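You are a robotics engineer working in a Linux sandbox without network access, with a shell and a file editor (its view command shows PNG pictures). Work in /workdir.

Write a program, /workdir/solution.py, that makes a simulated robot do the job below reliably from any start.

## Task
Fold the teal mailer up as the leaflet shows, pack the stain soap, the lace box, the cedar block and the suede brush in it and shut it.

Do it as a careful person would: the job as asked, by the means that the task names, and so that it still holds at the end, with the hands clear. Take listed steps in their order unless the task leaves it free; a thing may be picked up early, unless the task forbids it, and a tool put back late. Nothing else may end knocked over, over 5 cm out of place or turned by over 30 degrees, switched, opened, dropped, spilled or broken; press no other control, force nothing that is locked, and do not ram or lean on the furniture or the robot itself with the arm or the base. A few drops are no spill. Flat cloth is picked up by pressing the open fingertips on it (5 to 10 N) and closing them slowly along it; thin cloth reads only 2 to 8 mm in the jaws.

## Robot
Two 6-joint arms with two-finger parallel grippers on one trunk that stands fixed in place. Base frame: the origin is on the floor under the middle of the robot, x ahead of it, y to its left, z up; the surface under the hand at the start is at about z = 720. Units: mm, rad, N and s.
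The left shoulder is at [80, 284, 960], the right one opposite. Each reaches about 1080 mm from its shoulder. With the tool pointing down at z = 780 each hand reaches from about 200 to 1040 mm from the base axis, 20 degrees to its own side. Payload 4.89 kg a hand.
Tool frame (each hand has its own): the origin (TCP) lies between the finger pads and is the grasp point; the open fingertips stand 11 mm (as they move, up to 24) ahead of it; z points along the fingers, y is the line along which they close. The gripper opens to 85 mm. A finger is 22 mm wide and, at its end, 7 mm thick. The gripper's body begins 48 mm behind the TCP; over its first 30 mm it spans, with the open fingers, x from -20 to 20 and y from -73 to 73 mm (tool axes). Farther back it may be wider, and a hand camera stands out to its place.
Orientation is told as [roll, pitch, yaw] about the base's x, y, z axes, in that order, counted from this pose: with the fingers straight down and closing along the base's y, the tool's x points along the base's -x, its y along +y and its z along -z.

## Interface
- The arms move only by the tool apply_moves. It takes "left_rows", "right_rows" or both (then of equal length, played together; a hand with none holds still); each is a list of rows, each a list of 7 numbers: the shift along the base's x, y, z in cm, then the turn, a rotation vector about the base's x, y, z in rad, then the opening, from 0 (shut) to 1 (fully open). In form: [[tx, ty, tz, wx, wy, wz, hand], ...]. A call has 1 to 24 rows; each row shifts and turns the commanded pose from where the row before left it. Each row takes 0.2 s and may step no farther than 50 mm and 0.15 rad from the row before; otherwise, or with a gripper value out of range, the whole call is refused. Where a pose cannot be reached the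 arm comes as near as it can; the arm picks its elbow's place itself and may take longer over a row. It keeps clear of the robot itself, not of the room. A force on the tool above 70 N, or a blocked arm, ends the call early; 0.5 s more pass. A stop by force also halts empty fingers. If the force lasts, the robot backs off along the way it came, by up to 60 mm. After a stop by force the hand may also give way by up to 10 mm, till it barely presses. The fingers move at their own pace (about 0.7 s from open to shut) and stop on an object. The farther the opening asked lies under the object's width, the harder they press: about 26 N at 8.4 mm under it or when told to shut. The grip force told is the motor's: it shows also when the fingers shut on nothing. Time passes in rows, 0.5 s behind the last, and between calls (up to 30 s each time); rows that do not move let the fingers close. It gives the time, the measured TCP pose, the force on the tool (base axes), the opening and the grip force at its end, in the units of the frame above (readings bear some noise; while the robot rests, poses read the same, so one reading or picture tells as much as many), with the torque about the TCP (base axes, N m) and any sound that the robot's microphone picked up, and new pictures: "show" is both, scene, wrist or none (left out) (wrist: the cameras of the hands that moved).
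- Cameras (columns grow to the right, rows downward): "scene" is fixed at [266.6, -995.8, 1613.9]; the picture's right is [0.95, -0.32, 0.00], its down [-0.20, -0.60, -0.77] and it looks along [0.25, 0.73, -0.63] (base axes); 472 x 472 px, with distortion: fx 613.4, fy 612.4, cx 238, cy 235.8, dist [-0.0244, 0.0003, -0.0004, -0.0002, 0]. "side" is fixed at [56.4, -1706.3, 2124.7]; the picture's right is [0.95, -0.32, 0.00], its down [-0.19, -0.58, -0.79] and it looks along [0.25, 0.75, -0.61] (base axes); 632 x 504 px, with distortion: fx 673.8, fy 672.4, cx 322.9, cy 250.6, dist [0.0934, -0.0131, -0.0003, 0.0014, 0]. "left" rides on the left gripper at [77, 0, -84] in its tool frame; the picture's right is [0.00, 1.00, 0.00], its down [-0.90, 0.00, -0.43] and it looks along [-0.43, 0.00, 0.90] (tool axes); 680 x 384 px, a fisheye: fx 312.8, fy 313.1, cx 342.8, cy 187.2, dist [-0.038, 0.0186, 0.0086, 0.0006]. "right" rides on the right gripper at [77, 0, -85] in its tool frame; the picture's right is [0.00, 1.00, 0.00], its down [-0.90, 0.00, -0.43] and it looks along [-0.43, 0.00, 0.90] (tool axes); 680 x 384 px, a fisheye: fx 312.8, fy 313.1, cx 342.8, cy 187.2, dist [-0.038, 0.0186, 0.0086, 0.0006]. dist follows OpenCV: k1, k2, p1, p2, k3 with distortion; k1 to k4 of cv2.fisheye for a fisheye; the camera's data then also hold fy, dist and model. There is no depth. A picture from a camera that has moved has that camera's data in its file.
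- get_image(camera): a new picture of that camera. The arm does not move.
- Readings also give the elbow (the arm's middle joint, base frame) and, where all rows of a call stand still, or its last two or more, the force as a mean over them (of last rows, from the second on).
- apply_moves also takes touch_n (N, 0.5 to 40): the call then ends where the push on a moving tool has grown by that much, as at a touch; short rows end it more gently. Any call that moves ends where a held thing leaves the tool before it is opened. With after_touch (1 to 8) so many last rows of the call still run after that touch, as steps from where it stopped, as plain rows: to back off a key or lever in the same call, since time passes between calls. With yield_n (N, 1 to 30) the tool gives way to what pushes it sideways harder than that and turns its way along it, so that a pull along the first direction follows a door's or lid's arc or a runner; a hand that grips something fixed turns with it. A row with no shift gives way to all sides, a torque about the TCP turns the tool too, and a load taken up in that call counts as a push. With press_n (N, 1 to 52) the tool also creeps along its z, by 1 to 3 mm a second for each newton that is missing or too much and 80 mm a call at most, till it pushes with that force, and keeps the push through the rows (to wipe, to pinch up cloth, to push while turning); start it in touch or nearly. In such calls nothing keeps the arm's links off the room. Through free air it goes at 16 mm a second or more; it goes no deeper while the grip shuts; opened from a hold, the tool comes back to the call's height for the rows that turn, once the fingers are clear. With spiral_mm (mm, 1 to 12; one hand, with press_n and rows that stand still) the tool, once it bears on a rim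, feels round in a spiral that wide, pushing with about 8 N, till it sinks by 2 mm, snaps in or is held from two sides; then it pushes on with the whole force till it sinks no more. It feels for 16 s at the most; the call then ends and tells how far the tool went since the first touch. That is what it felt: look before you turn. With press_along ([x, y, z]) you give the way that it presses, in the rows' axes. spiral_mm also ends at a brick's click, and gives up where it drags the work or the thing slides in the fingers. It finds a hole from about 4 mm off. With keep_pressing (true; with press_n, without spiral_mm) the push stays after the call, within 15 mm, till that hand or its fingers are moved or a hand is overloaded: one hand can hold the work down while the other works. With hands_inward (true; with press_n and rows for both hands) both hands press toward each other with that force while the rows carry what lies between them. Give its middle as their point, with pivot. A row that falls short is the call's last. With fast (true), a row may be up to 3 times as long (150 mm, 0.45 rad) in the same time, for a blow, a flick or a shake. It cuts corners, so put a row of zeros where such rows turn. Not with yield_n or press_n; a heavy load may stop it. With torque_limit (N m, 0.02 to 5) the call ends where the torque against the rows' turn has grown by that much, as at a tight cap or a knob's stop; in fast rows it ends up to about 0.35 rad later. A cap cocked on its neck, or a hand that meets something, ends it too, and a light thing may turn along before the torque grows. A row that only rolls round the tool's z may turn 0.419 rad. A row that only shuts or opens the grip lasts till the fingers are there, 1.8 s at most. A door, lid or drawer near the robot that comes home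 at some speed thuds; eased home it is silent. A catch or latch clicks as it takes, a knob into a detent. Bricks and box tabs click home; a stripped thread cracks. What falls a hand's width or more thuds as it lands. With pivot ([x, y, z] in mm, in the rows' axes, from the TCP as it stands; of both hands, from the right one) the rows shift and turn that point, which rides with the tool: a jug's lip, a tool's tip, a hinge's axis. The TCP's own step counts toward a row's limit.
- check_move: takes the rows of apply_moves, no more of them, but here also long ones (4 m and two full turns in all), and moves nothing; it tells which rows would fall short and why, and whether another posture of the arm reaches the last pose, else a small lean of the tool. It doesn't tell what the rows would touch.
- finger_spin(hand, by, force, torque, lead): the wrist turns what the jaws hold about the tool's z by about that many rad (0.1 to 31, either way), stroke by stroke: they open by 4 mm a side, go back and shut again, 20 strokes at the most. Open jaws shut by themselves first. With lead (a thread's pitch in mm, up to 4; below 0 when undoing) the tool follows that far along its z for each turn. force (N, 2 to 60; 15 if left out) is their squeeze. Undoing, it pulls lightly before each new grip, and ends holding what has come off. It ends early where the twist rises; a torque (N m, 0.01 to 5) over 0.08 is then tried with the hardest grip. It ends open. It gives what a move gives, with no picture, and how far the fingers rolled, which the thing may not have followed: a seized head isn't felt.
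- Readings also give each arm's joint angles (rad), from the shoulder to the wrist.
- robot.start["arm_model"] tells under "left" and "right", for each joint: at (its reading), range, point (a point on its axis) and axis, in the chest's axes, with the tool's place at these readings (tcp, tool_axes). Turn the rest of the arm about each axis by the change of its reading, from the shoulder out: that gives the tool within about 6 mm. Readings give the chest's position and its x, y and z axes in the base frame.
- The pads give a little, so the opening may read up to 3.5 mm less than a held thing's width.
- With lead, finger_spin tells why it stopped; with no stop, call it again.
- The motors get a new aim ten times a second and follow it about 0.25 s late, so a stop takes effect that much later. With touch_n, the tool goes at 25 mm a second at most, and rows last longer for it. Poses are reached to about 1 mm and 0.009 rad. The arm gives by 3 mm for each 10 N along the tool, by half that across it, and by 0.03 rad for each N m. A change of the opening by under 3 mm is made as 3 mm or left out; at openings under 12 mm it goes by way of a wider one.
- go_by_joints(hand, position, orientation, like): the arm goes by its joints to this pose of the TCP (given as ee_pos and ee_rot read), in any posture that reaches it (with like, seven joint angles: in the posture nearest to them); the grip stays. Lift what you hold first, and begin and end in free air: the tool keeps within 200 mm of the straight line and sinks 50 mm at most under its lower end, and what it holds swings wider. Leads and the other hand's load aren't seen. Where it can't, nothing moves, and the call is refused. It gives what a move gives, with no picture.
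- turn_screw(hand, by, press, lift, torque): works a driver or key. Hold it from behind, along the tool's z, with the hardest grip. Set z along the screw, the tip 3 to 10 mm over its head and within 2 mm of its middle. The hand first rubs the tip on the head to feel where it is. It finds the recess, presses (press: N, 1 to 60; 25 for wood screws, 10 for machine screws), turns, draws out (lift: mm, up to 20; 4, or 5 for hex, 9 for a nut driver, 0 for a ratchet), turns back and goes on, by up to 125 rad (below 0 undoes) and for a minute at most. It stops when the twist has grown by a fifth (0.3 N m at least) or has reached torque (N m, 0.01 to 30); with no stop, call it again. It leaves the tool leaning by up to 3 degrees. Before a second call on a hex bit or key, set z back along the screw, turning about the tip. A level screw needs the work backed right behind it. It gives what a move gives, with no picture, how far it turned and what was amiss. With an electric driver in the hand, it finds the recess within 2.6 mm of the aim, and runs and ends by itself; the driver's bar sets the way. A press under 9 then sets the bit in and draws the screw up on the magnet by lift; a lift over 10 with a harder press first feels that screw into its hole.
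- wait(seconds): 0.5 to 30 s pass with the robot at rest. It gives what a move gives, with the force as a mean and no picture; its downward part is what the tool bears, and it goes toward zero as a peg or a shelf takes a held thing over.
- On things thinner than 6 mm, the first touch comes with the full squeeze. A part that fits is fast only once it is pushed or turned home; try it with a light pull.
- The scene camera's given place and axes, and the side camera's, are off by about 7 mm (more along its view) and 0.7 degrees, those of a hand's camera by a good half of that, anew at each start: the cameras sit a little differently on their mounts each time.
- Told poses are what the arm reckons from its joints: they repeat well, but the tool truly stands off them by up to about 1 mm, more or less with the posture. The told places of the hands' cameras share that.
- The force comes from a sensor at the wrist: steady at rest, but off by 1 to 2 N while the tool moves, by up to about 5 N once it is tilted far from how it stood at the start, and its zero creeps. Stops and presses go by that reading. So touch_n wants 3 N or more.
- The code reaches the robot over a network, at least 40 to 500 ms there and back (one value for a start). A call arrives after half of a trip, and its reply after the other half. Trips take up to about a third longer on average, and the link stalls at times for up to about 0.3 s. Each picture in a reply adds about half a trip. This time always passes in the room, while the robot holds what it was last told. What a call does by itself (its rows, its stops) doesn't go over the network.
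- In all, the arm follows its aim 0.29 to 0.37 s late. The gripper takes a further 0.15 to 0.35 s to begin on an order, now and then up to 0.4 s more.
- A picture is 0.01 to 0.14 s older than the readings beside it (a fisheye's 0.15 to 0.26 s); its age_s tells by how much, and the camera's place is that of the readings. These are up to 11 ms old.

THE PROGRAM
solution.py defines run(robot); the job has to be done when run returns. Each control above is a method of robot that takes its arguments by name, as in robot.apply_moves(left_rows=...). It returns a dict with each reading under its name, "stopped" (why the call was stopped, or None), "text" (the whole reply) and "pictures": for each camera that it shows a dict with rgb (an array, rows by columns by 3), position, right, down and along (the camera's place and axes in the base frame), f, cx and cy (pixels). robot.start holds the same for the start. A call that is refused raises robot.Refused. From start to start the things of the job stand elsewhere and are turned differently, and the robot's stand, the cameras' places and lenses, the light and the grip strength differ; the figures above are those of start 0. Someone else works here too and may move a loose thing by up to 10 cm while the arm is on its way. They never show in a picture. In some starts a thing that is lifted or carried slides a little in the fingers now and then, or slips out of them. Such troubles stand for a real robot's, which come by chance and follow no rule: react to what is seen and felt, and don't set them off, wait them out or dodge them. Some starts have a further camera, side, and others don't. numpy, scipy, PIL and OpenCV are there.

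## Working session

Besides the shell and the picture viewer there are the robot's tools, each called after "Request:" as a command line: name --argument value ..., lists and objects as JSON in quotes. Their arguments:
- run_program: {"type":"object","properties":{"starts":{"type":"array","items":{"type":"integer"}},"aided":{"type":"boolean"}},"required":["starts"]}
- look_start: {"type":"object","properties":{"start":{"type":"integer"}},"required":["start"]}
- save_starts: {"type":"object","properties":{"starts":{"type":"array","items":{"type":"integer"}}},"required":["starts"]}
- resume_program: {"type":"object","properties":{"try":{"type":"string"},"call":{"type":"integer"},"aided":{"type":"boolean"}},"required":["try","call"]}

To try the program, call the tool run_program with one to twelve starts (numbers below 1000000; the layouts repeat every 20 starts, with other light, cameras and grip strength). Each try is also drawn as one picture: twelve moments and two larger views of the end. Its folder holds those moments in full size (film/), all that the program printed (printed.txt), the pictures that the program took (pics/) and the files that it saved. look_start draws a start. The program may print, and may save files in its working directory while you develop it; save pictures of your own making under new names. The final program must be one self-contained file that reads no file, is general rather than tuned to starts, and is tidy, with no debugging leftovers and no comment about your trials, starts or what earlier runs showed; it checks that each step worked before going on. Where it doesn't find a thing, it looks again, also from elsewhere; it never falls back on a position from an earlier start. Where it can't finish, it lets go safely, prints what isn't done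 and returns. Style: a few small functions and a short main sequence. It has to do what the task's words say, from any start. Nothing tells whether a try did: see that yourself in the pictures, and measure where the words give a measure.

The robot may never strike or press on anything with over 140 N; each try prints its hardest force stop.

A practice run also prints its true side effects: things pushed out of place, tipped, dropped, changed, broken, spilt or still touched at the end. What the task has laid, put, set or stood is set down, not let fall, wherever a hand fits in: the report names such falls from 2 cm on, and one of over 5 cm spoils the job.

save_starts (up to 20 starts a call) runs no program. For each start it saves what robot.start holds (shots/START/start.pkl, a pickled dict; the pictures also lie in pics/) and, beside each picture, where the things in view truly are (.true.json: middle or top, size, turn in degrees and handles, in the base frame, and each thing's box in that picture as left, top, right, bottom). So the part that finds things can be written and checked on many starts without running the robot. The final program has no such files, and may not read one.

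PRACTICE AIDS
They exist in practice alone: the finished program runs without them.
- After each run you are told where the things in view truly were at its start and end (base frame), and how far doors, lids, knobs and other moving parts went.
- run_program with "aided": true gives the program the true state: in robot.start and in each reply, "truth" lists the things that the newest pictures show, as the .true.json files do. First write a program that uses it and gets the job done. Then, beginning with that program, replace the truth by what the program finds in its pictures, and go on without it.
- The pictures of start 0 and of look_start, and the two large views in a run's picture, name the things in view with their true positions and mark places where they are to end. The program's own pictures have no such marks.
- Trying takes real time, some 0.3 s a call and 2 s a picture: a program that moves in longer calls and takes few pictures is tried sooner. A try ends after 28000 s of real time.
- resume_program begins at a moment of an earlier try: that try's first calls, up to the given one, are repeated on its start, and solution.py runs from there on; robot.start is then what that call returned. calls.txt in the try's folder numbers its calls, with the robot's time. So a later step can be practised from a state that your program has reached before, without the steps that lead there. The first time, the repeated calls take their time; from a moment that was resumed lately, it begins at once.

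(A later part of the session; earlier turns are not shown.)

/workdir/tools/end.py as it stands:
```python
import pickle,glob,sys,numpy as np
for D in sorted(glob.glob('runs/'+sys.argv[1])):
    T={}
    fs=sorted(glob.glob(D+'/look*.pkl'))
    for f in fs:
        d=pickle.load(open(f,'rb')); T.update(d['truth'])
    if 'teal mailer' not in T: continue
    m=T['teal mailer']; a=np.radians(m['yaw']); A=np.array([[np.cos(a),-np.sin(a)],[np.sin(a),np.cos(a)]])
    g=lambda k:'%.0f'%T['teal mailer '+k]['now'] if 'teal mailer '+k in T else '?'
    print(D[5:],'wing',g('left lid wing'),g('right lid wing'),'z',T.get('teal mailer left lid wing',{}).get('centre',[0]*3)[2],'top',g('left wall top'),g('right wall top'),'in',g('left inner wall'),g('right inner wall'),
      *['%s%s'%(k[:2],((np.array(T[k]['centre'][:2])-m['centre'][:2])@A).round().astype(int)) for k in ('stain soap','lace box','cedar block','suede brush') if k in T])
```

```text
truly, at the end (base frame, mm): teal mailer middle [550.0, -147.0, 721.0], turned -91.0 degrees; stain soap middle [580.0, -184.0, 732.0], turned 89.0 degrees; teal mailer inside top [554.0, -147.0, 723.0], turned -91.0 degrees; lace box middle [523.0, -183.0, 731.0], turned 88.0 degrees; cedar block middle [522.0, -108.0, 731.0], turned 88.0 degrees; suede brush middle [582.0, -108.0, 731.0], turned 89.0 degrees; teal mailer right wall top middle [548.0, -242.0, 780.0], turned to 89.0 degrees (shut 90.0, open 0.0); teal mailer left wall top middle [551.0, -52.0, 779.0], turned to 90.5 degrees (shut 90.0, open 0.0); teal mailer left front ear middle [517.0, -51.0, 750.0], turned to 89.5 degrees (shut 90.0, open 0.0); teal mailer right front ear middle [513.0, -241.0, 750.0], turned to 89.5 degrees (shut 90.0, open 0.0); teal mailer left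 lid wing middle [551.0, -62.0, 756.0], turned to 95.2 degrees (shut 90.0, open 0.0); teal mailer right lid wing middle [548.0, -231.0, 756.0], turned to 96.8 degrees (shut 90.0, open 0.0); teal mailer right outer wall middle [548.0, -245.0, 751.0], turned to 89.5 degrees (shut 90.0, open 0.0); teal mailer left outer wall middle [551.0, -48.0, 751.0], turned to 89.5 degrees (shut 90.0, open 0.0); teal mailer right inner wall middle [548.0, -238.0, 751.0], turned to 90.3 degrees (shut 90.0, open 0.0); teal mailer left inner wall middle [551.0, -55.0, 751.0], turned to 88.8 degrees (shut 90.0, open 0.0)
truly, parts that move: teal mailer back wall turns from 90 (shut) to 0 (open) degrees: -0 at the start, -0 to 137.9 on the way, 91.3 at the end; teal mailer lid turns from 90 (shut) to 0 (open) degrees: 0 at the start, -35.4 to 91.2 on the way, 90.9 at the end; teal mailer right back ear turns from 90 (shut) to 0 (open) degrees: 0 at the start, -5 to 158 on the way, 89.6 at the end; teal mailer left back ear turns from 90 (shut) to 0 (open) degrees: 0 at the start, -5 to 157.5 on the way, 89.5 at the end; teal mailer right lid wing turns from 90 (shut) to 0 (open) degrees: 0 at the start, 0 to 168.4 on the way, 96.8 at the end; teal mailer left lid wing turns from 90 (shut) to 0 (open) degrees: 0 at the start, 0 to 169.5 on the way, 95.2 at the end; teal mailer right outer wall turns from 90 (shut) to 0 (open) degrees: 0 at the start, 0 to 90.5 on the way, 89.5 at the end; teal mailer left outer wall turns from 90 (shut) to 0 (open) degrees: 0 at the start, 0 to 90.4 on the way, 89.5 at the end
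The mailer is folded, packed and shut.

start 109: the program ran to its end; ended at 873 s after 460 calls; force stops 1, the hardest at 70 N; side effects: none; picture: runs/056_start109/film.png
truly, at the start (base frame, mm): teal mailer middle [347.0, -114.0, 721.0], turned -76.0 degrees; stain soap middle [332.0, 294.0, 738.0], turned -105.0 degrees; teal mailer inside top [351.0, -113.0, 723.0], turned -76.0 degrees; lace box middle [405.0, 278.0, 737.0], turned -111.0 degrees; cedar block middle [472.0, 247.0, 737.0], turned -105.0 degrees; suede brush middle [545.0, 232.0, 737.0], turned -111.0 degrees; leaflet middle [757.0, -22.0, 853.0], turned -82.0 degrees; teal mailer lid middle [522.0, -71.0, 721.0], turned to -0.0 degrees (shut 90.0, open 0.0); teal mailer right lid wing middle [549.0, -176.0, 721.0], turned to 0.0 degrees (shut 90.0, open 0.0); teal mailer tuck flap middle [604.0, -51.0, 721.0], turned to -0.0 degrees (shut 90.0, open 0.0); teal mailer back wall middle [436.0, -92.0, 721.0], turned to -0.0 degrees (shut 90.0, open 0.0); teal mailer right back ear middle [463.0, -211.0, 721.0], turned to 0.0 degrees (shut 90.0, open 0.0); teal mailer left lid wing middle [497.0, 34.0, 721.0], turned to 0.0 degrees (shut 90.0, open 0.0); teal mailer left back ear middle [405.0, 26.0, 721.0], turned to 0.0 degrees (shut 90.0, open 0.0); teal mailer right outer wall middle [378.0, -238.0, 721.0], turned to 0.0 degrees (shut 90.0, open 0.0); goods board middle [438.0, 263.0, 724.0], turned -108.0 degrees
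truly, at the end (base frame, mm): teal mailer middle [479.0, -126.0, 721.0], turned -91.0 degrees; stain soap middle [505.0, -165.0, 732.0], turned -91.0 degrees; teal mailer inside top [483.0, -126.0, 723.0], turned -91.0 degrees; lace box middle [452.0, -164.0, 731.0], turned -91.0 degrees; cedar block middle [450.0, -89.0, 731.0], turned -91.0 degrees; suede brush middle [509.0, -86.0, 731.0], turned -91.0 degrees; teal mailer left wall top middle [480.0, -31.0, 780.0], turned to 89.9 degrees (shut 90.0, open 0.0); teal mailer right wall top middle [478.0, -221.0, 780.0], turned to 89.4 degrees (shut 90.0, open 0.0); teal mailer left front ear middle [446.0, -31.0, 750.0], turned to 89.5 degrees (shut 90.0, open 0.0); teal mailer right front ear middle [444.0, -221.0, 750.0], turned to 89.5 degrees (shut 90.0, open 0.0); teal mailer left lid wing middle [480.0, -41.0, 756.0], turned to 95.0 degrees (shut 90.0, open 0.0); teal mailer left outer wall middle [480.0, -28.0, 751.0], turned to 89.5 degrees (shut 90.0, open 0.0); teal mailer right lid wing middle [478.0, -212.0, 756.0], turned to 94.0 degrees (shut 90.0, open 0.0); teal mailer right outer wall middle [478.0, -225.0, 751.0], turned to 89.5 degrees (shut 90.0, open 0.0); teal mailer left inner wall middle [480.0, -35.0, 751.0], turned to 89.4 degrees (shut 90.0, open 0.0); teal mailer right inner wall middle [478.0, -217.0, 751.0], turned to 89.9 degrees (shut 90.0, open 0.0)
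truly, parts that move: teal mailer lid turns from 90 (shut) to 0 (open) degrees: -0 at the start, -36.2 to 91.1 on the way, 90.9 at the end; teal mailer right lid wing turns from 90 (shut) to 0 (open) degrees: 0 at the start, 0 to 165.4 on the way, 94 at the end; teal mailer tuck flap turns from 90 (shut) to 0 (open) degrees: -0 at the start, -0 to 112.4 on the way, 88.7 at the end; teal mailer back wall turns from 90 (shut) to 0 (open) degrees: -0 at the start, -0 to 138.3 on the way, 91.3 at the end; teal mailer right back ear turns from 90 (shut) to 0 (open) degrees: 0 at the start, -5.8 to 158.2 on the way, 89.6 at the end; teal mailer left lid wing turns from 90 (shut) to 0 (open) degrees: 0 at the start, 0 to 167.4 on the way, 95 at the end; teal mailer left back ear turns from 90 (shut) to 0 (open) degrees: 0 at the start, -5.8 to 153.9 on the way, 89.5 at the end; teal mailer right outer wall turns from 90 (shut) to 0 (open) degrees: 0 at the start, 0 to 90.5 on the way, 89.5 at the end
The mailer is folded, packed and shut.

start 110: the program ran to its end; ended at 804 s after 460 calls; force stops 0; side effects: none; picture: runs/056_start110/film.png
truly, at the start (base frame, mm): teal mailer middle [391.0, -76.0, 721.0], turned -119.0 degrees; stain soap middle [406.0, 249.0, 738.0], turned 22.0 degrees; teal mailer inside top [395.0, -78.0, 723.0], turned -119.0 degrees; lace box middle [375.0, 317.0, 737.0], turned 16.0 degrees; cedar block middle [359.0, 390.0, 737.0], turned 22.0 degrees; suede brush middle [328.0, 457.0, 737.0], turned 16.0 degrees; teal mailer left back ear middle [528.0, -11.0, 721.0], turned to 0.0 degrees (shut 90.0, open 0.0); goods board middle [367.0, 353.0, 724.0], turned 19.0 degrees; teal mailer left lid wing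 middle [602.0, -67.0, 721.0], turned to 0.0 degrees (shut 90.0, open 0.0); leaflet middle [789.0, -69.0, 853.0], turned -88.0 degrees; teal mailer left wall top middle [468.0, 65.0, 721.0], turned to 0.0 degrees (shut 90.0, open 0.0); teal mailer left outer wall middle [452.0, 36.0, 721.0], turned to 0.0 degrees (shut 90.0, open 0.0); teal mailer left inner wall middle [483.0, 93.0, 721.0], turned to 0.0 degrees (shut 90.0, open 0.0); teal mailer back wall middle [471.0, -119.0, 721.0], turned to -0.0 degrees (shut 90.0, open 0.0); teal mailer lid middle [549.0, -161.0, 721.0], turned to -0.0 degrees (shut 90.0, open 0.0); teal mailer left front ear middle [371.0, 74.0, 721.0], turned to -0.0 degrees (shut 90.0, open 0.0)
truly, at the end (base frame, mm): teal mailer middle [483.0, -119.0, 721.0], turned -92.0 degrees; stain soap middle [511.0, -155.0, 732.0], turned -92.0 degrees; teal mailer inside top [487.0, -119.0, 723.0], turned -92.0 degrees; lace box middle [456.0, -155.0, 731.0], turned -92.0 degrees; cedar block middle [456.0, -82.0, 731.0], turned -92.0 degrees; teal mailer right wall top middle [480.0, -214.0, 780.0], turned to 85.7 degrees (shut 90.0, open 0.0); teal mailer left wall top middle [486.0, -24.0, 779.0], turned to 91.0 degrees (shut 90.0, open 0.0); teal mailer left front ear middle [451.0, -23.0, 750.0], turned to 89.5 degrees (shut 90.0, open 0.0); teal mailer right front ear middle [446.0, -213.0, 750.0], turned to 89.5 degrees (shut 90.0, open 0.0); teal mailer right lid wing middle [480.0, -204.0, 756.0], turned to 95.2 degrees (shut 90.0, open 0.0); teal mailer right outer wall middle [480.0, -217.0, 751.0], turned to 89.5 degrees (shut 90.0, open 0.0); teal mailer left lid wing middle [485.0, -33.0, 756.0], turned to 93.9 degrees (shut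 90.0, open 0.0); teal mailer left outer wall middle [486.0, -20.0, 751.0], turned to 89.5 degrees (shut 90.0, open 0.0); teal mailer right inner wall middle [481.0, -210.0, 751.0], turned to 93.6 degrees (shut 90.0, open 0.0); teal mailer left inner wall middle [486.0, -28.0, 751.0], turned to 88.3 degrees (shut 90.0, open 0.0); teal mailer right back ear middle [514.0, -215.0, 749.0], turned to 89.6 degrees (shut 90.0, open 0.0)
truly, parts that move: teal mailer left back ear turns from 90 (shut) to 0 (open) degrees: 0 at the start, -4.4 to 155.3 on the way, 89.5 at the end; teal mailer left lid wing turns from 90 (shut) to 0 (open) degrees: 0 at the start, 0 to 165.6 on the way, 93.9 at the end; teal mailer left wall top turns from 90 (shut) to 0 (open) degrees: 0 at the start, -0.4 to 92.5 on the way, 91 at the end; teal mailer left outer wall turns from 90 (shut) to 0 (open) degrees: 0 at the start, 0 to 90.4 on the way, 89.5 at the end; teal mailer left inner wall turns from 90 (shut) to 0 (open) degrees: 0 at the start, 0 to 127.8 on the way, 88.3 at the end; teal mailer back wall turns from 90 (shut) to 0 (open) degrees: -0 at the start, -0 to 137.4 on the way, 91.3 at the end; teal mailer lid turns from 90 (shut) to 0 (open) degrees: -0 at the start, -35.1 to 91.1 on the way, 90.9 at the end; teal mailer left front ear turns from 90 (shut) to 0 (open) degrees: -0 at the start, -0 to 159.6 on the way, 89.5 at the end
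The mailer is folded, packed and shut.

start 111: the program ran to its end; ended at 738 s after 428 calls; force stops 0; side effects: none; picture: runs/056_start111/film.png
truly, at the start (base frame, mm): teal mailer middle [416.0, -31.0, 721.0], turned -115.0 degrees; stain soap middle [594.0, 328.0, 738.0], turned 77.0 degrees; teal mailer inside top [420.0, -33.0, 723.0], turned -115.0 degrees; lace box middle [521.0, 341.0, 737.0], turned 71.0 degrees; cedar block middle [452.0, 369.0, 737.0], turned 77.0 degrees; suede brush middle [379.0, 382.0, 737.0], turned 71.0 degrees; goods board middle [487.0, 355.0, 724.0], turned 74.0 degrees; teal mailer left back ear middle [549.0, 42.0, 721.0], turned to 0.0 degrees (shut 90.0, open 0.0); teal mailer left lid wing middle [626.0, -9.0, 721.0], turned to 0.0 degrees (shut 90.0, open 0.0); teal mailer back wall middle [498.0, -69.0, 721.0], turned to -0.0 degrees (shut 90.0, open 0.0); leaflet middle [800.0, -12.0, 853.0], turned -85.0 degrees; teal mailer left outer wall middle [471.0, 85.0, 721.0], turned to 0.0 degrees (shut 90.0, open 0.0); teal mailer left wall top middle [484.0, 114.0, 721.0], turned to 0.0 degrees (shut 90.0, open 0.0); teal mailer lid middle [579.0, -107.0, 721.0], turned to 0.0 degrees (shut 90.0, open 0.0); teal mailer left inner wall middle [498.0, 143.0, 721.0], turned to 0.0 degrees (shut 90.0, open 0.0); teal mailer tuck flap middle [656.0, -143.0, 721.0], turned to -0.0 degrees (shut 90.0, open 0.0)
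truly, at the end (base frame, mm): teal mailer middle [483.0, -82.0, 721.0], turned -91.0 degrees; stain soap middle [509.0, -120.0, 732.0], turned 89.0 degrees; teal mailer inside top [487.0, -83.0, 723.0], turned -91.0 degrees; lace box middle [456.0, -120.0, 731.0], turned 88.0 degrees; cedar block middle [456.0, -48.0, 731.0], turned 88.0 degrees; suede brush middle [515.0, -45.0, 731.0], turned 88.0 degrees; teal mailer left wall top middle [485.0, 13.0, 780.0], turned to 89.6 degrees (shut 90.0, open 0.0); teal mailer right wall top middle [481.0, -178.0, 780.0], turned to 88.9 degrees (shut 90.0, open 0.0); teal mailer left front ear middle [451.0, 13.0, 750.0], turned to 89.5 degrees (shut 90.0, open 0.0); teal mailer right front ear middle [446.0, -177.0, 750.0], turned to 89.5 degrees (shut 90.0, open 0.0); teal mailer left lid wing middle [485.0, 3.0, 756.0], turned to 95.1 degrees (shut 90.0, open 0.0); teal mailer left outer wall middle [485.0, 16.0, 751.0], turned to 89.5 degrees (shut 90.0, open 0.0); teal mailer right lid wing middle [481.0, -168.0, 756.0], turned to 93.8 degrees (shut 90.0, open 0.0); teal mailer right outer wall middle [481.0, -181.0, 751.0], turned to 89.5 degrees (shut 90.0, open 0.0); teal mailer left inner wall middle [485.0, 9.0, 751.0], turned to 89.7 degrees (shut 90.0, open 0.0); teal mailer right inner wall middle [481.0, -174.0, 751.0], turned to 90.4 degrees (shut 90.0, open 0.0)
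truly, parts that move: teal mailer left back ear turns from 90 (shut) to 0 (open) degrees: 0 at the start, -6.4 to 157.2 on the way, 89.5 at the end; teal mailer left lid wing turns from 90 (shut) to 0 (open) degrees: 0 at the start, 0 to 168.3 on the way, 95.1 at the end; teal mailer back wall turns from 90 (shut) to 0 (open) degrees: -0 at the start, -0 to 138.7 on the way, 91.3 at the end; teal mailer left outer wall turns from 90 (shut) to 0 (open) degrees: 0 at the start, 0 to 90.5 on the way, 89.5 at the end; teal mailer left wall top turns from 90 (shut) to 0 (open) degrees: 0 at the start, -0.4 to 91 on the way, 89.6 at the end; teal mailer lid turns from 90 (shut) to 0 (open) degrees: 0 at the start, -36.5 to 91.1 on the way, 90.9 at the end; teal mailer left inner wall turns from 90 (shut) to 0 (open) degrees: 0 at the start, 0 to 122.5 on the way, 89.7 at the end; teal mailer tuck flap turns from 90 (shut) to 0 (open) degrees: -0 at the start, -0 to 113.4 on the way, 88.7 at the end
The mailer is folded, packed and shut.

start 112: the program ran to its end; ended at 807 s after 438 calls; force stops 0; side effects: none; picture: runs/056_start112/film.png
truly, at the start (base frame, mm): teal mailer middle [397.0, -54.0, 721.0], turned -118.0 degrees; stain soap middle [408.0, 275.0, 738.0], turned -77.0 degrees; teal mailer inside top [401.0, -56.0, 723.0], turned -118.0 degrees; lace box middle [479.0, 297.0, 737.0], turned -83.0 degrees; cedar block middle [553.0, 302.0, 737.0], turned -77.0 degrees; suede brush middle [624.0, 323.0, 737.0], turned -83.0 degrees; teal mailer left lid wing middle [608.0, -42.0, 721.0], turned to 0.0 degrees (shut 90.0, open 0.0); leaflet middle [806.0, -69.0, 853.0], turned -88.0 degrees; teal mailer left back ear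 middle [533.0, 13.0, 721.0], turned to 0.0 degrees (shut 90.0, open 0.0); teal mailer lid middle [556.0, -137.0, 721.0], turned to -0.0 degrees (shut 90.0, open 0.0); teal mailer tuck flap middle [632.0, -177.0, 721.0], turned to -0.0 degrees (shut 90.0, open 0.0); teal mailer back wall middle [478.0, -96.0, 721.0], turned to -0.0 degrees (shut 90.0, open 0.0); teal mailer left outer wall middle [456.0, 59.0, 721.0], turned to 0.0 degrees (shut 90.0, open 0.0); teal mailer left wall top middle [471.0, 87.0, 721.0], turned to 0.0 degrees (shut 90.0, open 0.0); teal mailer left inner wall middle [486.0, 116.0, 721.0], turned to 0.0 degrees (shut 90.0, open 0.0); teal mailer right lid wing middle [507.0, -234.0, 721.0], turned to 0.0 degrees (shut 90.0, open 0.0)
truly, at the end (base frame, mm): teal mailer middle [495.0, -94.0, 721.0], turned -91.0 degrees; stain soap middle [525.0, -129.0, 732.0], turned -91.0 degrees; teal mailer inside top [499.0, -94.0, 723.0], turned -91.0 degrees; lace box middle [467.0, -130.0, 731.0], turned -93.0 degrees; cedar block middle [467.0, -56.0, 731.0], turned -91.0 degrees; suede brush middle [526.0, -53.0, 731.0], turned -92.0 degrees; teal mailer right wall top middle [493.0, -189.0, 780.0], turned to 89.7 degrees (shut 90.0, open 0.0); teal mailer left wall top middle [497.0, 1.0, 780.0], turned to 89.1 degrees (shut 90.0, open 0.0); teal mailer left front ear middle [463.0, 2.0, 750.0], turned to 89.5 degrees (shut 90.0, open 0.0); teal mailer right front ear middle [458.0, -188.0, 750.0], turned to 89.5 degrees (shut 90.0, open 0.0); teal mailer left lid wing middle [497.0, -9.0, 756.0], turned to 94.5 degrees (shut 90.0, open 0.0); teal mailer right lid wing middle [493.0, -179.0, 756.0], turned to 96.2 degrees (shut 90.0, open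 0.0); teal mailer right outer wall middle [493.0, -192.0, 751.0], turned to 89.5 degrees (shut 90.0, open 0.0); teal mailer left outer wall middle [497.0, 5.0, 751.0], turned to 89.5 degrees (shut 90.0, open 0.0); teal mailer left inner wall middle [497.0, -2.0, 751.0], turned to 90.2 degrees (shut 90.0, open 0.0); teal mailer right inner wall middle [493.0, -185.0, 751.0], turned to 89.6 degrees (shut 90.0, open 0.0)
truly, parts that move: teal mailer left lid wing turns from 90 (shut) to 0 (open) degrees: 0 at the start, -0.1 to 166.5 on the way, 94.5 at the end; teal mailer left back ear turns from 90 (shut) to 0 (open) degrees: 0 at the start, -5.6 to 154.7 on the way, 89.5 at the end; teal mailer lid turns from 90 (shut) to 0 (open) degrees: -0 at the start, -35.8 to 91.1 on the way, 90.9 at the end; teal mailer tuck flap turns from 90 (shut) to 0 (open) degrees: -0 at the start, -0 to 113 on the way, 88.7 at the end; teal mailer back wall turns from 90 (shut) to 0 (open) degrees: -0 at the start, -0 to 138.3 on the way, 91.3 at the end; teal mailer left outer wall turns from 90 (shut) to 0 (open) degrees: 0 at the start, 0 to 90.4 on the way, 89.5 at the end; teal mailer left wall top turns from 90 (shut) to 0 (open) degrees: 0 at the start, -0.4 to 90.4 on the way, 89.1 at the end; teal mailer left inner wall turns from 90 (shut) to 0 (open) degrees: 0 at the start, 0 to 128.9 on the way, 90.2 at the end
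The mailer is folded, packed and shut.

start 114: the program ran to its end; ended at 785 s after 447 calls; force stops 0; side effects: none; picture: runs/056_start114/film.png
truly, at the start (base frame, mm): teal mailer middle [484.0, 30.0, 721.0], turned -177.0 degrees; stain soap middle [469.0, 281.0, 738.0], turned -68.0 degrees; teal mailer inside top [484.0, 26.0, 723.0], turned -177.0 degrees; lace box middle [537.0, 313.0, 737.0], turned -74.0 degrees; cedar block middle [609.0, 329.0, 737.0], turned -68.0 degrees; suede brush middle [677.0, 361.0, 737.0], turned -74.0 degrees; teal mailer left back ear middle [610.0, -53.0, 721.0], turned to 0.0 degrees (shut 90.0, open 0.0); teal mailer back wall middle [488.0, -60.0, 721.0], turned to -0.0 degrees (shut 90.0, open 0.0); teal mailer left outer wall middle [611.0, 36.0, 721.0], turned to 0.0 degrees (shut 90.0, open 0.0); teal mailer left lid wing middle [600.0, -146.0, 721.0], turned to 0.0 degrees (shut 90.0, open 0.0); goods board middle [573.0, 321.0, 724.0], turned -71.0 degrees; teal mailer lid middle [492.0, -149.0, 721.0], turned to 0.0 degrees (shut 90.0, open 0.0); teal mailer left wall top middle [644.0, 37.0, 721.0], turned to 0.0 degrees (shut 90.0, open 0.0); teal mailer left inner wall middle [675.0, 39.0, 721.0], turned to 0.0 degrees (shut 90.0, open 0.0); teal mailer left front ear middle [602.0, 125.0, 721.0], turned to -0.0 degrees (shut 90.0, open 0.0); teal mailer front wall middle [480.0, 120.0, 721.0], turned to 0.0 degrees (shut 90.0, open 0.0)
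truly, at the end (base frame, mm): teal mailer middle [533.0, -96.0, 721.0], turned -91.0 degrees; stain soap middle [561.0, -134.0, 732.0], turned -91.0 degrees; teal mailer inside top [537.0, -96.0, 723.0], turned -91.0 degrees; lace box middle [507.0, -133.0, 731.0], turned -88.0 degrees; cedar block middle [506.0, -59.0, 731.0], turned -91.0 degrees; suede brush middle [566.0, -57.0, 731.0], turned -91.0 degrees; teal mailer left wall top middle [535.0, 0.0, 780.0], turned to 90.1 degrees (shut 90.0, open 0.0); teal mailer right wall top middle [532.0, -191.0, 780.0], turned to 89.8 degrees (shut 90.0, open 0.0); teal mailer left front ear middle [500.0, 0.0, 750.0], turned to 89.5 degrees (shut 90.0, open 0.0); teal mailer right front ear middle [497.0, -190.0, 750.0], turned to 89.5 degrees (shut 90.0, open 0.0); teal mailer left lid wing middle [535.0, -10.0, 756.0], turned to 93.7 degrees (shut 90.0, open 0.0); teal mailer right lid wing middle [531.0, -181.0, 756.0], turned to 95.4 degrees (shut 90.0, open 0.0); teal mailer left outer wall middle [535.0, 3.0, 751.0], turned to 89.5 degrees (shut 90.0, open 0.0); teal mailer right outer wall middle [532.0, -194.0, 751.0], turned to 89.5 degrees (shut 90.0, open 0.0); teal mailer left inner wall middle [535.0, -4.0, 751.0], turned to 89.2 degrees (shut 90.0, open 0.0); teal mailer right inner wall middle [532.0, -187.0, 751.0], turned to 89.5 degrees (shut 90.0, open 0.0)
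truly, parts that move: teal mailer left back ear turns from 90 (shut) to 0 (open) degrees: 0 at the start, -3.5 to 156.8 on the way, 89.5 at the end; teal mailer back wall turns from 90 (shut) to 0 (open) degrees: -0 at the start, -0 to 136.8 on the way, 91.3 at the end; teal mailer left outer wall turns from 90 (shut) to 0 (open) degrees: 0 at the start, 0 to 90.4 on the way, 89.5 at the end; teal mailer left lid wing turns from 90 (shut) to 0 (open) degrees: 0 at the start, -0.5 to 164.9 on the way, 93.7 at the end; teal mailer lid turns from 90 (shut) to 0 (open) degrees: 0 at the start, -36.2 to 91.1 on the way, 90.9 at the end; teal mailer left wall top turns from 90 (shut) to 0 (open) degrees: 0 at the start, -0.4 to 91.5 on the way, 90.1 at the end; teal mailer left inner wall turns from 90 (shut) to 0 (open) degrees: 0 at the start, 0 to 128.3 on the way, 89.2 at the end; teal mailer left front ear turns from 90 (shut) to 0 (open) degrees: -0 at the start, -2.1 to 158.9 on the way, 89.5 at the end
The mailer is folded, packed and shut.

start 115: the program ran to its end; ended at 767 s after 437 calls; force stops 0; side effects: none; picture: runs/056_start115/film.png
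truly, at the start (base frame, mm): teal mailer middle [406.0, -113.0, 721.0], turned 147.0 degrees; stain soap middle [584.0, 260.0, 738.0], turned 122.0 degrees; teal mailer inside top [403.0, -117.0, 723.0], turned 147.0 degrees; lace box middle [523.0, 217.0, 737.0], turned 116.0 degrees; cedar block middle [454.0, 188.0, 737.0], turned 122.0 degrees; suede brush middle [394.0, 145.0, 737.0], turned 116.0 degrees; teal mailer left front ear middle [557.0, -106.0, 721.0], turned to -0.0 degrees (shut 90.0, open 0.0); teal mailer left outer wall middle [512.0, -183.0, 721.0], turned to 0.0 degrees (shut 90.0, open 0.0); teal mailer left wall top middle [539.0, -201.0, 721.0], turned to 0.0 degrees (shut 90.0, open 0.0); teal mailer left inner wall middle [566.0, -218.0, 721.0], turned to 0.0 degrees (shut 90.0, open 0.0); teal mailer front wall middle [455.0, -38.0, 721.0], turned to 0.0 degrees (shut 90.0, open 0.0); goods board middle [489.0, 203.0, 724.0], turned 119.0 degrees; leaflet middle [804.0, -110.0, 853.0], turned -89.0 degrees; teal mailer left back ear middle [459.0, -255.0, 721.0], turned to 0.0 degrees (shut 90.0, open 0.0); teal mailer back wall middle [356.0, -189.0, 721.0], turned to -0.0 degrees (shut 90.0, open 0.0); teal mailer left lid wing middle [397.0, -324.0, 721.0], turned to 0.0 degrees (shut 90.0, open 0.0)
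truly, at the end (base frame, mm): teal mailer middle [487.0, -220.0, 721.0], turned -91.0 degrees; stain soap middle [514.0, -258.0, 732.0], turned 89.0 degrees; teal mailer inside top [491.0, -220.0, 723.0], turned -91.0 degrees; lace box middle [461.0, -257.0, 731.0], turned 90.0 degrees; cedar block middle [461.0, -184.0, 731.0], turned 89.0 degrees; suede brush middle [518.0, -182.0, 731.0], turned 89.0 degrees; teal mailer right wall top middle [486.0, -315.0, 780.0], turned to 86.9 degrees (shut 90.0, open 0.0); teal mailer left wall top middle [488.0, -125.0, 780.0], turned to 89.4 degrees (shut 90.0, open 0.0); teal mailer left front ear middle [454.0, -125.0, 750.0], turned to 89.5 degrees (shut 90.0, open 0.0); teal mailer right front ear middle [451.0, -315.0, 750.0], turned to 89.5 degrees (shut 90.0, open 0.0); teal mailer right lid wing middle [486.0, -305.0, 756.0], turned to 95.9 degrees (shut 90.0, open 0.0); teal mailer left lid wing middle [488.0, -135.0, 756.0], turned to 93.9 degrees (shut 90.0, open 0.0); teal mailer right outer wall middle [486.0, -319.0, 751.0], turned to 89.5 degrees (shut 90.0, open 0.0); teal mailer left outer wall middle [488.0, -122.0, 751.0], turned to 89.5 degrees (shut 90.0, open 0.0); teal mailer right inner wall middle [486.0, -312.0, 751.0], turned to 92.4 degrees (shut 90.0, open 0.0); teal mailer left inner wall middle [488.0, -129.0, 751.0], turned to 89.9 degrees (shut 90.0, open 0.0)
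truly, parts that move: teal mailer left front ear turns from 90 (shut) to 0 (open) degrees: -0 at the start, -3.2 to 159.8 on the way, 89.5 at the end; teal mailer left outer wall turns from 90 (shut) to 0 (open) degrees: 0 at the start, 0 to 90.4 on the way, 89.5 at the end; teal mailer left wall top turns from 90 (shut) to 0 (open) degrees: 0 at the start, -0.4 to 90.8 on the way, 89.4 at the end; teal mailer left inner wall turns from 90 (shut) to 0 (open) degrees: 0 at the start, 0 to 131 on the way, 89.9 at the end; teal mailer front wall turns from 90 (shut) to 0 (open) degrees: 0 at the start, 0 to 136 on the way, 89.1 at the end; teal mailer left back ear turns from 90 (shut) to 0 (open) degrees: 0 at the start, -5.4 to 156.3 on the way, 89.5 at the end; teal mailer back wall turns from 90 (shut) to 0 (open) degrees: -0 at the start, -0 to 138.1 on the way, 91.3 at the end; teal mailer left lid wing turns from 90 (shut) to 0 (open) degrees: 0 at the start, 0 to 165.9 on the way, 93.9 at the end
The mailer is folded, packed and shut.
```

```bash
cd /workdir; python3 tools/end.py '056_*'; G='.' W=200 ./lg 056 100 | awk '/look#9|look#10/{f=1} f' | head -40
```

```text
056_start100 wing 96 95 z 756.0 top 82 90 in 97 89 st[39 26] la[ 41 -27] ce[-33 -31] su[-38  29]
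056_start101 wing 95 96 z 756.0 top 92 89 in 87 90 st[36 26] la[ 37 -28] ce[-38 -28] su[-41  31]
056_start103 wing 95 95 z 756.0 top 91 91 in 89 88 st[38 28] la[ 37 -25] ce[-37 -28] su[-41  31]
056_start104 wing 95 95 z 756.0 top 90 90 in 90 90 st[36 27] la[ 38 -25] ce[-37 -28] su[-41  30]
056_start106 wing 95 95 z 756.0 top 92 88 in 87 91 st[38 27] la[ 37 -26] ce[-38 -26] su[-41  33]
056_start108 wing 95 97 z 756.0 top 90 89 in 89 90 st[36 31] la[ 36 -26] ce[-39 -29] su[-40  31]
056_start109 wing 95 94 z 756.0 top 90 89 in 89 90 st[39 27] la[ 38 -26] ce[-36 -30] su[-41  29]
056_start110 wing 94 95 z 756.0 top 91 86 in 88 94 st[35 29] la[ 37 -26] ce[-36 -28] su[-40  31]
056_start111 wing 95 94 z 756.0 top 90 89 in 90 90 st[38 27] la[ 38 -26] ce[-34 -28] su[-38  31]
056_start112 wing 94 96 z 756.0 top 89 90 in 90 90 st[34 31] la[ 36 -27] ce[-38 -29] su[-42  30]
056_start114 wing 94 95 z 756.0 top 90 90 in 89 90 st[38 29] la[ 37 -25] ce[-37 -28] su[-40  32]
056_start115 wing 94 96 z 756.0 top 89 87 in 90 92 st[38 28] la[ 37 -25] ce[-36 -27] su[-39  30]
look#9 t=364 n=226 at [537 -210] -90 err [-1 1.9] 0.2 moved [0 0] LFE=90/92 LBE=97/91 DRIFT 2.2
 pushed low -0.8 t=382 |l [-225 0 0] F[-11 2 3] g0 |r [30 -2 7] F[-2 -5 37] g21 
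 peeled t=396 |l [-237 0 43] F[1 0 0] g0 |r [30 -2 7] F[-2 -5 37] g21 9:14/1 20:14/2 30:13/3 41:14/3 51:14/3 62:12/2
 raised t=401 |l [-122 26 78] F[-2 -1 0] g55 |r [30 -2 7] F[-3 -4 37] g21 |box [-1 1.9] 0.2 LIW=36 LOW=91 LWT=6
 roll t=410 |l [-89 25 37] F[8 1 8] g24 |r [30 -2 7] F[-2 -4 37] g21 
 palm t=424 |l [-93 32 18] F[-2 0 29] g14 |r [30 0 7] F[0 -1 40] g21 
 seat t=438 |l [-95 32 17] F[-14 -2 62] g10 |r [31 0 7] F[1 0 39] g21 
 STOP t=439 stopped in row 1 (left hand): the force on the tool passed its limit at 82 N (the readings
 NOTE t=439 heard: click, click
 FAILED stopped in row 1 (left hand): the force on the tool passed its limit a t=441 |l [-94 33 17] F[-1 1 1] g12 |r [31 0 7] F[-2 -1 41] g20 
look#10 t=447 n=190 at [540 -213] -90 err [-1.4 1.7] -0.3 moved [3 3] LOW=91/90 LWT=92/83 LIW=88/97 DRIFT 2.2
 pushed low -0.3 t=468 |l [-30 -2 7] F[-2 -4 36] g20 |r [223 0 0] F[11 -1 4] g0 
 peeled t=482 |l [-30 -2 7] F[-3 -4 36] g20 |r [237 0 44] F[-1 0 0] g0 9:12/2 20:14/3 30:15/4 41:14/4 51:14/4 62:13/4
 raised t=487 |l [-30 -2 7] F[-4 -4 36] g20 |r [122 26 78] F[1 0 2] g56 |box [-1.4 2.7] -0.3 LIW=97 LOW=90 LWT=83 RIW=34 ROW=90 RWT=6
 roll t=495 |l [-29 -2 7] F[-2 -3 36] g20 |r [89 25 33] F[-12 4 -1] g20 
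 palm t=504 |l [-28 0 7] F[2 1 37] g20 |r [93 31 20] F[-4 3 23] g14 
 NOTE t=514 heard: click, click
 seat t=514 |l [-28 0 7] F[0 0 39] g20 |r [96 31 17] F[2 -2 46] g10 CLICK
 palm t=521 |l [-28 0 7] F[2 1 37] g20 |r [95 31 15] F[-2 3 34] g14 
look#11 t=530 n=154 at [546 -210] -90 err [-0.8 0.8] 0.4 moved [-4 6] LWT=92/83 LIW=88/97 ROW=90/? RIW=88/?
 wing t=547 |l [-102 -28 58] F[-2 -4 33] g37 |r [57 47 90] F[2 -2 -1] g0 
look#12 t=562 n=138 at [546 -210] -91 err [-1.1 1.8] 0.8 moved [0 0] LWT=92/83 LIW=88/97 RLW=92/95
 wing t=578 |l [-57 49 89] F[-1 -1 -1] g0 |r [104 -27 58] F[1 -3 32] g37 
look#13 t=590 n=142 at [547 -210] -91 err [-1.3 2.4] 0.5 moved [0 0] LLW=96/96 LWT=92/83 LIW=88/97
 tuck pinched t=602 |l [-2 47 194] F[1 1 -2] g3 |r [103 -26 58] F[0 -3 33] g38 
look#14 t=622 n=143 at [549 -211] -91 err [-1.8 1 ] -0.1 moved [0 2] TF=66/65 LWT=92/82 LIW=88/97
 stain#15 h=133 sc 95 at [-374 -107] 7 err [-0.5 -0.5] 1 z738
 stain#16 h=53 sc 93 at [-374 -107] 7 err [-0.5 -0.5] 1 z738
 stain#17 h=28 sc 89 at [-375 -107] 7 err [-0.6 0.5] 1 z738
 surface 728.9 tilt 0 span 42 t=644 |l [-374 -108 9] F[1 0 1] g64 |r [332 -164 260] F[0 0 0] g85 
 lifted 22.9N t=647 |l [-375 -107 40] F[1 0 0] g42 |r [332 -164 260] F[0 1 -1] g85 
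 slid 0.0 t=652 |l [-176 -40 42] F[1 0 0] g42 |r [332 -164 260] F[0 1 -1] g85 
 follow n=180 [-1.6 -0.4] t=654 |l [-176 -40 42] F[1 0 0] g42 |r [332 -164 260] F[0 1 0] g85 
 down 0 t=664 |l [36 26 15] F[0 0 2] g42 |r [332 -164 260] F[-1 1 0] g85 
 stain#18 h=0 sc 95 at [39 25] 1 err [-3 -1.7] 0 z732
 lace #19 h=133 sc 84 at [-387 -34] 1 err [-1.2 0.7] 1 z737
 lace #20 h=53 sc 84 at [-387 -34] 1 err [-1.2 0.7] 1 z737
 lace #21 h=28 sc 85 at [-388 -34] 1 err [-1.2 1.7] 1 z737
 surface 729.0 tilt 0 span 40 t=693 |l [-389 -34 9] F[1 0 1] g62 |r [333 -164 260] F[-1 0 0] g85 
 lifted 10.8N t=697 |l [-388 -35 40] F[1 0 0] g40 |r [333 -164 260] F[-1 1 0] g85 
```

```bash
cd /workdir && cat tools/tops.py | head -30; for d in runs/055_* runs/056_*; do echo -n "$(basename $d): "; grep -v 'held thing' $d/log.txt | sed 's/\[ */[/g; s/  */ /g' | awk '/ roll /{n++; printf "| "} /^ (palm|seat)/{ s=$0; if (n==1) {sub(/.*\|l /,"",s); sub(/\|r.*/,"",s)} else sub(/.*\|r /,"",s); gsub(/[][F]/,"",s); split(s,a," "); printf "%s z%s f%s%s, ", substr($1,1,1), a[3], a[6], ($0~/CLICK/?"*":"") } /STOP.*force/{printf "STOP "}'; python3 tools/end.py $(basename $d) | grep -o 'top [-0-9]* [-0-9]*'; done
```

```text
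import sys,numpy as np,cv2
sys.path.insert(0,'/workdir/tools'); from cam import *
tiles=[]; k=4.
for s in range(20):
    ys=np.arange(700,-900,-k); xs=np.arange(1150,100,-k); im=None
    for n in ('side','scene'):
        c=load(f'shots/{s}/pics/000_{n}.png'); r=rect(c,[0,0,720],[0,1,0],[1,0,0],ys,xs)
        if im is None: im=r
        else:
            wood=lambda a:(a[...,0].astype(int)-a[...,2]>25)|(a[...,2].astype(int)-a[...,0]>50)
            m=(wood(r)&(r.sum(2)>0))|(im.sum(2)==0); im=np.where(m[...,None],r,im)
    im=im.copy()
    for x in range(200,1100,200): cv2.line(im,(0,int((1150-x)/k)),(8,int((1150-x)/k)),(255,0,0))
    for y in range(-800,700,200): cv2.line(im,(int((700-y)/k),0),(int((700-y)/k),262 if y in(0,-600) else 8),(255,0,0))
    cv2.putText(im,str(s),(10,25),0,.7,(255,255,0),2); tiles.append(im)
M=np.vstack([np.hstack(tiles[i:i+4]) for i in range(0,20,4)]); cv2.imwrite('out/m.png',M[...,::-1])
055_start70: top -0 -0
055_start82: STOP | p z20 f24, s z18 f59, p z16 f36, | p z19 f27, s z17 f40*, p z15 f37, top 90 91
055_start85: | p z19 f26, s z18 f62, p z16 f38, | p z19 f27, s z17 f35*, p z15 f37, top 91 92
055_start87: | p z18 f24, s z17 f56*, p z15 f34, | p z20 f26, s z16 f37*, p z15 f37, top 91 89
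055_start93: | p z20 f32, s z18 f67, p z16 f42, | p z19 f24, s z16 f38*, p z15 f31, top 85 89
055_start96: | p z18 f23, s z17 f49*, p z15 f33, | p z18 f26, s z16 f41*, p z15 f37, top 90 90
056_start100: | p z18 f29, s z17 f62, STOP | p z20 f23, s z17 f46*, p z15 f34, top 82 90
056_start101: | STOP p z19 f41, s z16 f62*, p z15 f49, | p z19 f29, s z17 f49*, p z15 f38, top 92 89
056_start103: | p z20 f26, s z16 f54*, p z15 f38, STOP | p z19 f28, s z16 f40*, p z15 f38, top 91 91
056_start104: | p z19 f26, s z17 f52*, p z16 f35, | p z18 f26, s z18 f37*, p z16 f35, top 90 90
056_start106: | p z19 f24, s z18 f58, p z18 f34, s z17 f40*, p z15 f45, | p z20 f30, s z16 f42*, p z15 f38, top 92 88
056_start108: | p z18 f26, s z17 f58*, p z15 f35, | p z19 f29, s z17 f51*, p z15 f40, top 90 89
056_start109: STOP | p z19 f24, s z17 f57, p z15 f33, | p z19 f26, s z17 f63, p z15 f35, top 90 89
056_start110: | p z19 f27, s z16 f61*, p z15 f38, | p z18 f28, s z17 f42*, p z16 f36, top 91 86
056_start111: | p z19 f34, s z16 f58*, p z15 f42, | p z18 f27, s z17 f37*, p z16 f35, top 90 89
056_start112: | p z19 f23, s z17 f50*, p z16 f32, | p z18 f27, s z17 f34*, p z15 f34, top 89 90
056_start114: | p z18 f24, s z16 f54*, p z15 f34, | p z19 f28, s z16 f42*, p z15 f36, top 90 90
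056_start115: | p z18 f24, s z17 f46*, p z15 f33, | p z18 f30, s z17 f39*, p z16 f39, top 89 87
```

```bash
cd /workdir && for d in 056_start101 056_start103 056_start109; do grep -v 'held thing' runs/$d/log.txt | sed 's/\[ */[/g; s/  */ /g' | grep -B1 -A1 'STOP.*force' | cut -c1-180; done; G='slipped|moved \[-?[0-9][0-9]|moved \[-?[0-9]+ -?[0-9][0-9]|NOT SEEN|DRIFT [4-9]|down 0' W=170 ./lg 056 | grep -v '^The'
```

```text
 roll t=366 |l [-84 24 41] F[23 -2 15] g29 |r [30 -2 7] F[-1 -3 34] g22 
 STOP t=368 stopped in row 5 (right hand): the force on the tool passed its limit at 70 N (the reading
 palm t=379 |l [-92 30 19] F[3 -4 41] g15 |r [30 -1 7] F[-2 -1 36] g22 
 raised t=476 |l [-30 -2 7] F[-2 -6 36] g22 |r [122 26 78] F[1 0 2] g55 |box [-1.4 0.2] 0.1 LIW=88 LOW=90 LWT=91 RIW=32 ROW=89 RWT=6
 STOP t=485 stopped in row 3 (left hand): the force on the tool passed its limit at 70 N (the readings
 roll t=488 |l [-29 -2 7] F[0 -5 36] g21 |r [90 24 33] F[-7 -1 0] g20 
gauged#1 t=15 n=260 at [346 -115] -76 err [-0.4 1. ] 0.2 cams [-0.3 1.2 -0.7 0.3 0.3 -0.1] [2.1 -1.8 -4.8 -0.1 -0.2 -0. ] foot 665/?
 STOP t=41 stopped in row 1 (right hand): the force on the tool passed its limit at 70 N (the reading
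 pushed low -0.6 t=46 |l [-22 -124 0] F[1 -21 3] g0 |r [-10 40 6] F[2 -1 48] g21 
== 056_start100
 FAILED the panel slipped off the fingers t=45 |l [-20 -116 23] F[0 0 0] g0 |r [-10 39 7] F[7 5 39] g21 8:19/4 17:19/7 27:-0/1
 down 0 t=664 |l [36 26 15] F[0 0 2] g42 |r [332 -164 260] F[-1 1 0] g85 
== 056_start101
== 056_start103
== 056_start104
== 056_start106
 FAILED the stain soap slipped out of the fingers t=690 |l [-175 -40 42] F[0 0 0] g37 |r [330 -169 260] F[0 0 0] g85 
 stain#18 h=0 NOT SEEN [549.0, 27.0, 729.0]
 stain#19 h=0 NOT SEEN [549.0, 27.0, 729.0]
== 056_start108
== 056_start109
 down 0 t=678 |l [37 27 15] F[0 0 1] g42 |r [331 -95 260] F[-1 0 0] g85 
 down 0 t=771 |l [-39 -25 12] F[-1 -1 3] g40 |r [331 -95 260] F[0 0 0] g85 
== 056_start110
== 056_start111
== 056_start112
== 056_start114
== 056_start115
```

```bash
cd /workdir && for f in runs/0[3-5]*_start*/log.txt; do grep -v 'held thing' $f | sed 's/\[ */[/g; s/  */ /g' | awk -v f=$(basename $(dirname $f)) '/moved \[/{ s=$0; sub(/.*moved \[/,"",s); sub(/\].*/,"",s); split(s,a," "); if (a[1]*a[1]+a[2]*a[2]>400) print f, $1, $2, "moved", s, "after:", substr(prev,1,60) } {prev=$0}'; done | tail -40
```

```text
035_start1 look#9 t=295 moved 28 -2 after:  FAILED stopped in row 5 (right hand): the force on the tool
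035_start14 look#10 t=372 moved 32 -7 after:  FAILED stopped in row 4 (left hand): the force on the tool 
035_start15 look#10 t=348 moved 27 -7 after:  FAILED stopped in row 4 (left hand): the force on the tool 
035_start6 look#9 t=322 moved 32 -1 after:  FAILED stopped in row 5 (left hand): the force on the tool 
039_start0 look#10 t=382 moved 0 -21 after:  FAILED stopped in row 3 (left hand): the force on the tool 
```

```bash
cd /workdir && for f in runs/04[4-9]_start*/log.txt runs/05*_start*/log.txt; do grep -v 'held thing' $f | sed 's/\[ */[/g; s/  */ /g' | awk -v f=$(basename $(dirname $f)) '/^ (stain|lace|cedar|suede) ?#[0-9]+ h=[1-9]/{ g=substr($1,1,4); if ($0~/NOT SEEN/) {print f, $0; next}; s=$0; sub(/.* at \[/,"",s); sub(/\].*/,"",s); split(s,a," "); if (g==pg && last && (a[1]-x)^2+(a[2]-y)^2>150) print f, g, x, y, "->", a[1], a[2], $2, $3; x=a[1]; y=a[2]; pg=g; last=1; next} {last=0}'; done | tail -30; grep -h "^pack\|^[a-z_]*: " runs/04[4-9]_*/printed.txt runs/05*/printed.txt | cut -c1-70 | sort | uniq -c | sort -rn
```

```text
044_start16 lace -451 111 -> -468 57 #20 h=70
048_start1 ceda -498 -63 -> -470 -56 h=45 sc
048_start14 ceda -422 59 -> -423 31 h=70 sc
049_start29 ceda -381 -13 -> -406 -55 h=45 sc
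052_start38 ceda -459 11 -> -456 -19 h=45 sc
052_start70  cedar#35 h=45 NOT SEEN [531.0, 12.0, 728.0]
052_start73 ceda -390 116 -> -414 65 h=45 sc
056_start115 lace -441 23 -> -474 72 #20 h=28
     16 front_wall: the panel slipped off the fingers
      7 pack: a place is out of reach
      4 pack: there is no room for the fingers beside the cedar block
      2 side_wall: the tabs did not click in
      2 pack: the suede brush slipped out of the fingers
      2 pack: the cedar block slipped out of the fingers
      1 time: 38.8
      1 side_wall: stopped in row 1 (left hand): the force on the tool passed 
      1 right_moment: [-0.09, 0.03, -0.03]
      1 right_gripper_force: 0.1
      1 right_finger_gap: 19.6
      1 right_elbow: [249.1, -375.0, 1338.0]
      1 right_ee_rot: [-0.021, -0.482, 1.574]
      1 right_ee_pos: [384.9, -107.3, 748.9]
      1 right_contact_force: [0.3, -0.4, 4.1]
      1 pack: the stain soap stayed behind
      1 pack: the stain soap slipped out of the fingers
      1 pack: the lace box slipped out of the fingers
      1 pack: the cedar block stayed behind
      1 pack: the cedar block is not where it was
      1 lift_lid: the panel slipped off the fingers
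      1 lift_lid: the fingers missed the panel's edge
      1 left_moment: [0.07, -0.09, 0.01]
      1 left_gripper_force: 32.9
      1 left_finger_gap: 0.0
      1 left_elbow: [176.1, 216.9, 1314.8]
      1 left_ee_rot: [0.005, 0.047, 0.241]
      1 left_ee_pos: [221.4, -121.8, 745.2]
      1 left_contact_force: [-0.5, -0.6, -0.2]
```

```bash
cd /workdir && cat runs/0[3-5]*_start*/log.txt | grep -a 'STOP t' | sed 's/.*STOP t=[0-9]* //; s/[0-9]\+/N/g' | cut -c1-90 | sort | uniq -c | sort -rn; cat runs/0[3-5]*_start*/log.txt | grep -a 'NOTE t' | sed 's/.*NOTE t=[0-9]* //; s/[0-9.]\+/N/g' | cut -c1-150 | sort | uniq -c | sort -rn | head -20
```

```text
    377 stopped in row N (right hand): the held thing left the tool; the commanded pose is now the
    270 stopped in row N (left hand): the held thing left the tool; the commanded pose is now the 
     18 stopped in row N (left hand): the force on the tool passed its limit at N N (the readings
     17 stopped in row N (left hand): the held thing left the tool; the commanded pose is now the
     14 stopped in row N (right hand): the held thing left the tool; the commanded pose is now th
     13 stopped in row N (right hand): the force on the tool passed its limit at N N (the reading
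      1 stopped in row N (right hand): the force on the tool passed its limit at N N (the readin
      1 stopped in row N (left hand): the force on the tool passed its limit at N N (the reading
    337 head pan, tilt: [N, N]
    119 heard: click, click
      9 left hand out of reach, approached as far as the arm can: row N (row N: the arm can't take that pose from this posture; short by N mm and N rad)
      7 left hand out of reach, approached as far as the arm can: row N (row N: the arm would meet the other arm; short by N mm and N rad)
      6 left hand out of reach, approached as far as the arm can: row N (row N: the arm would meet the robot's body; short by N mm and N rad)
      2 stops so far: N, the hardest at N N
      2 right hand out of reach, approached as far as the arm can: row N (row N: the arm would meet the robot's body; short by N mm and N rad)
      2 right hand out of reach, approached as far as the arm can: row N (row N: the arm can't take that pose from this posture; short by N mm and N rad)
      1 left hand out of reach, approached as far as the arm can: row N (row N: joint N at its end (N is at the shoulder); short by N mm and N rad)
      1 heard: crack
```

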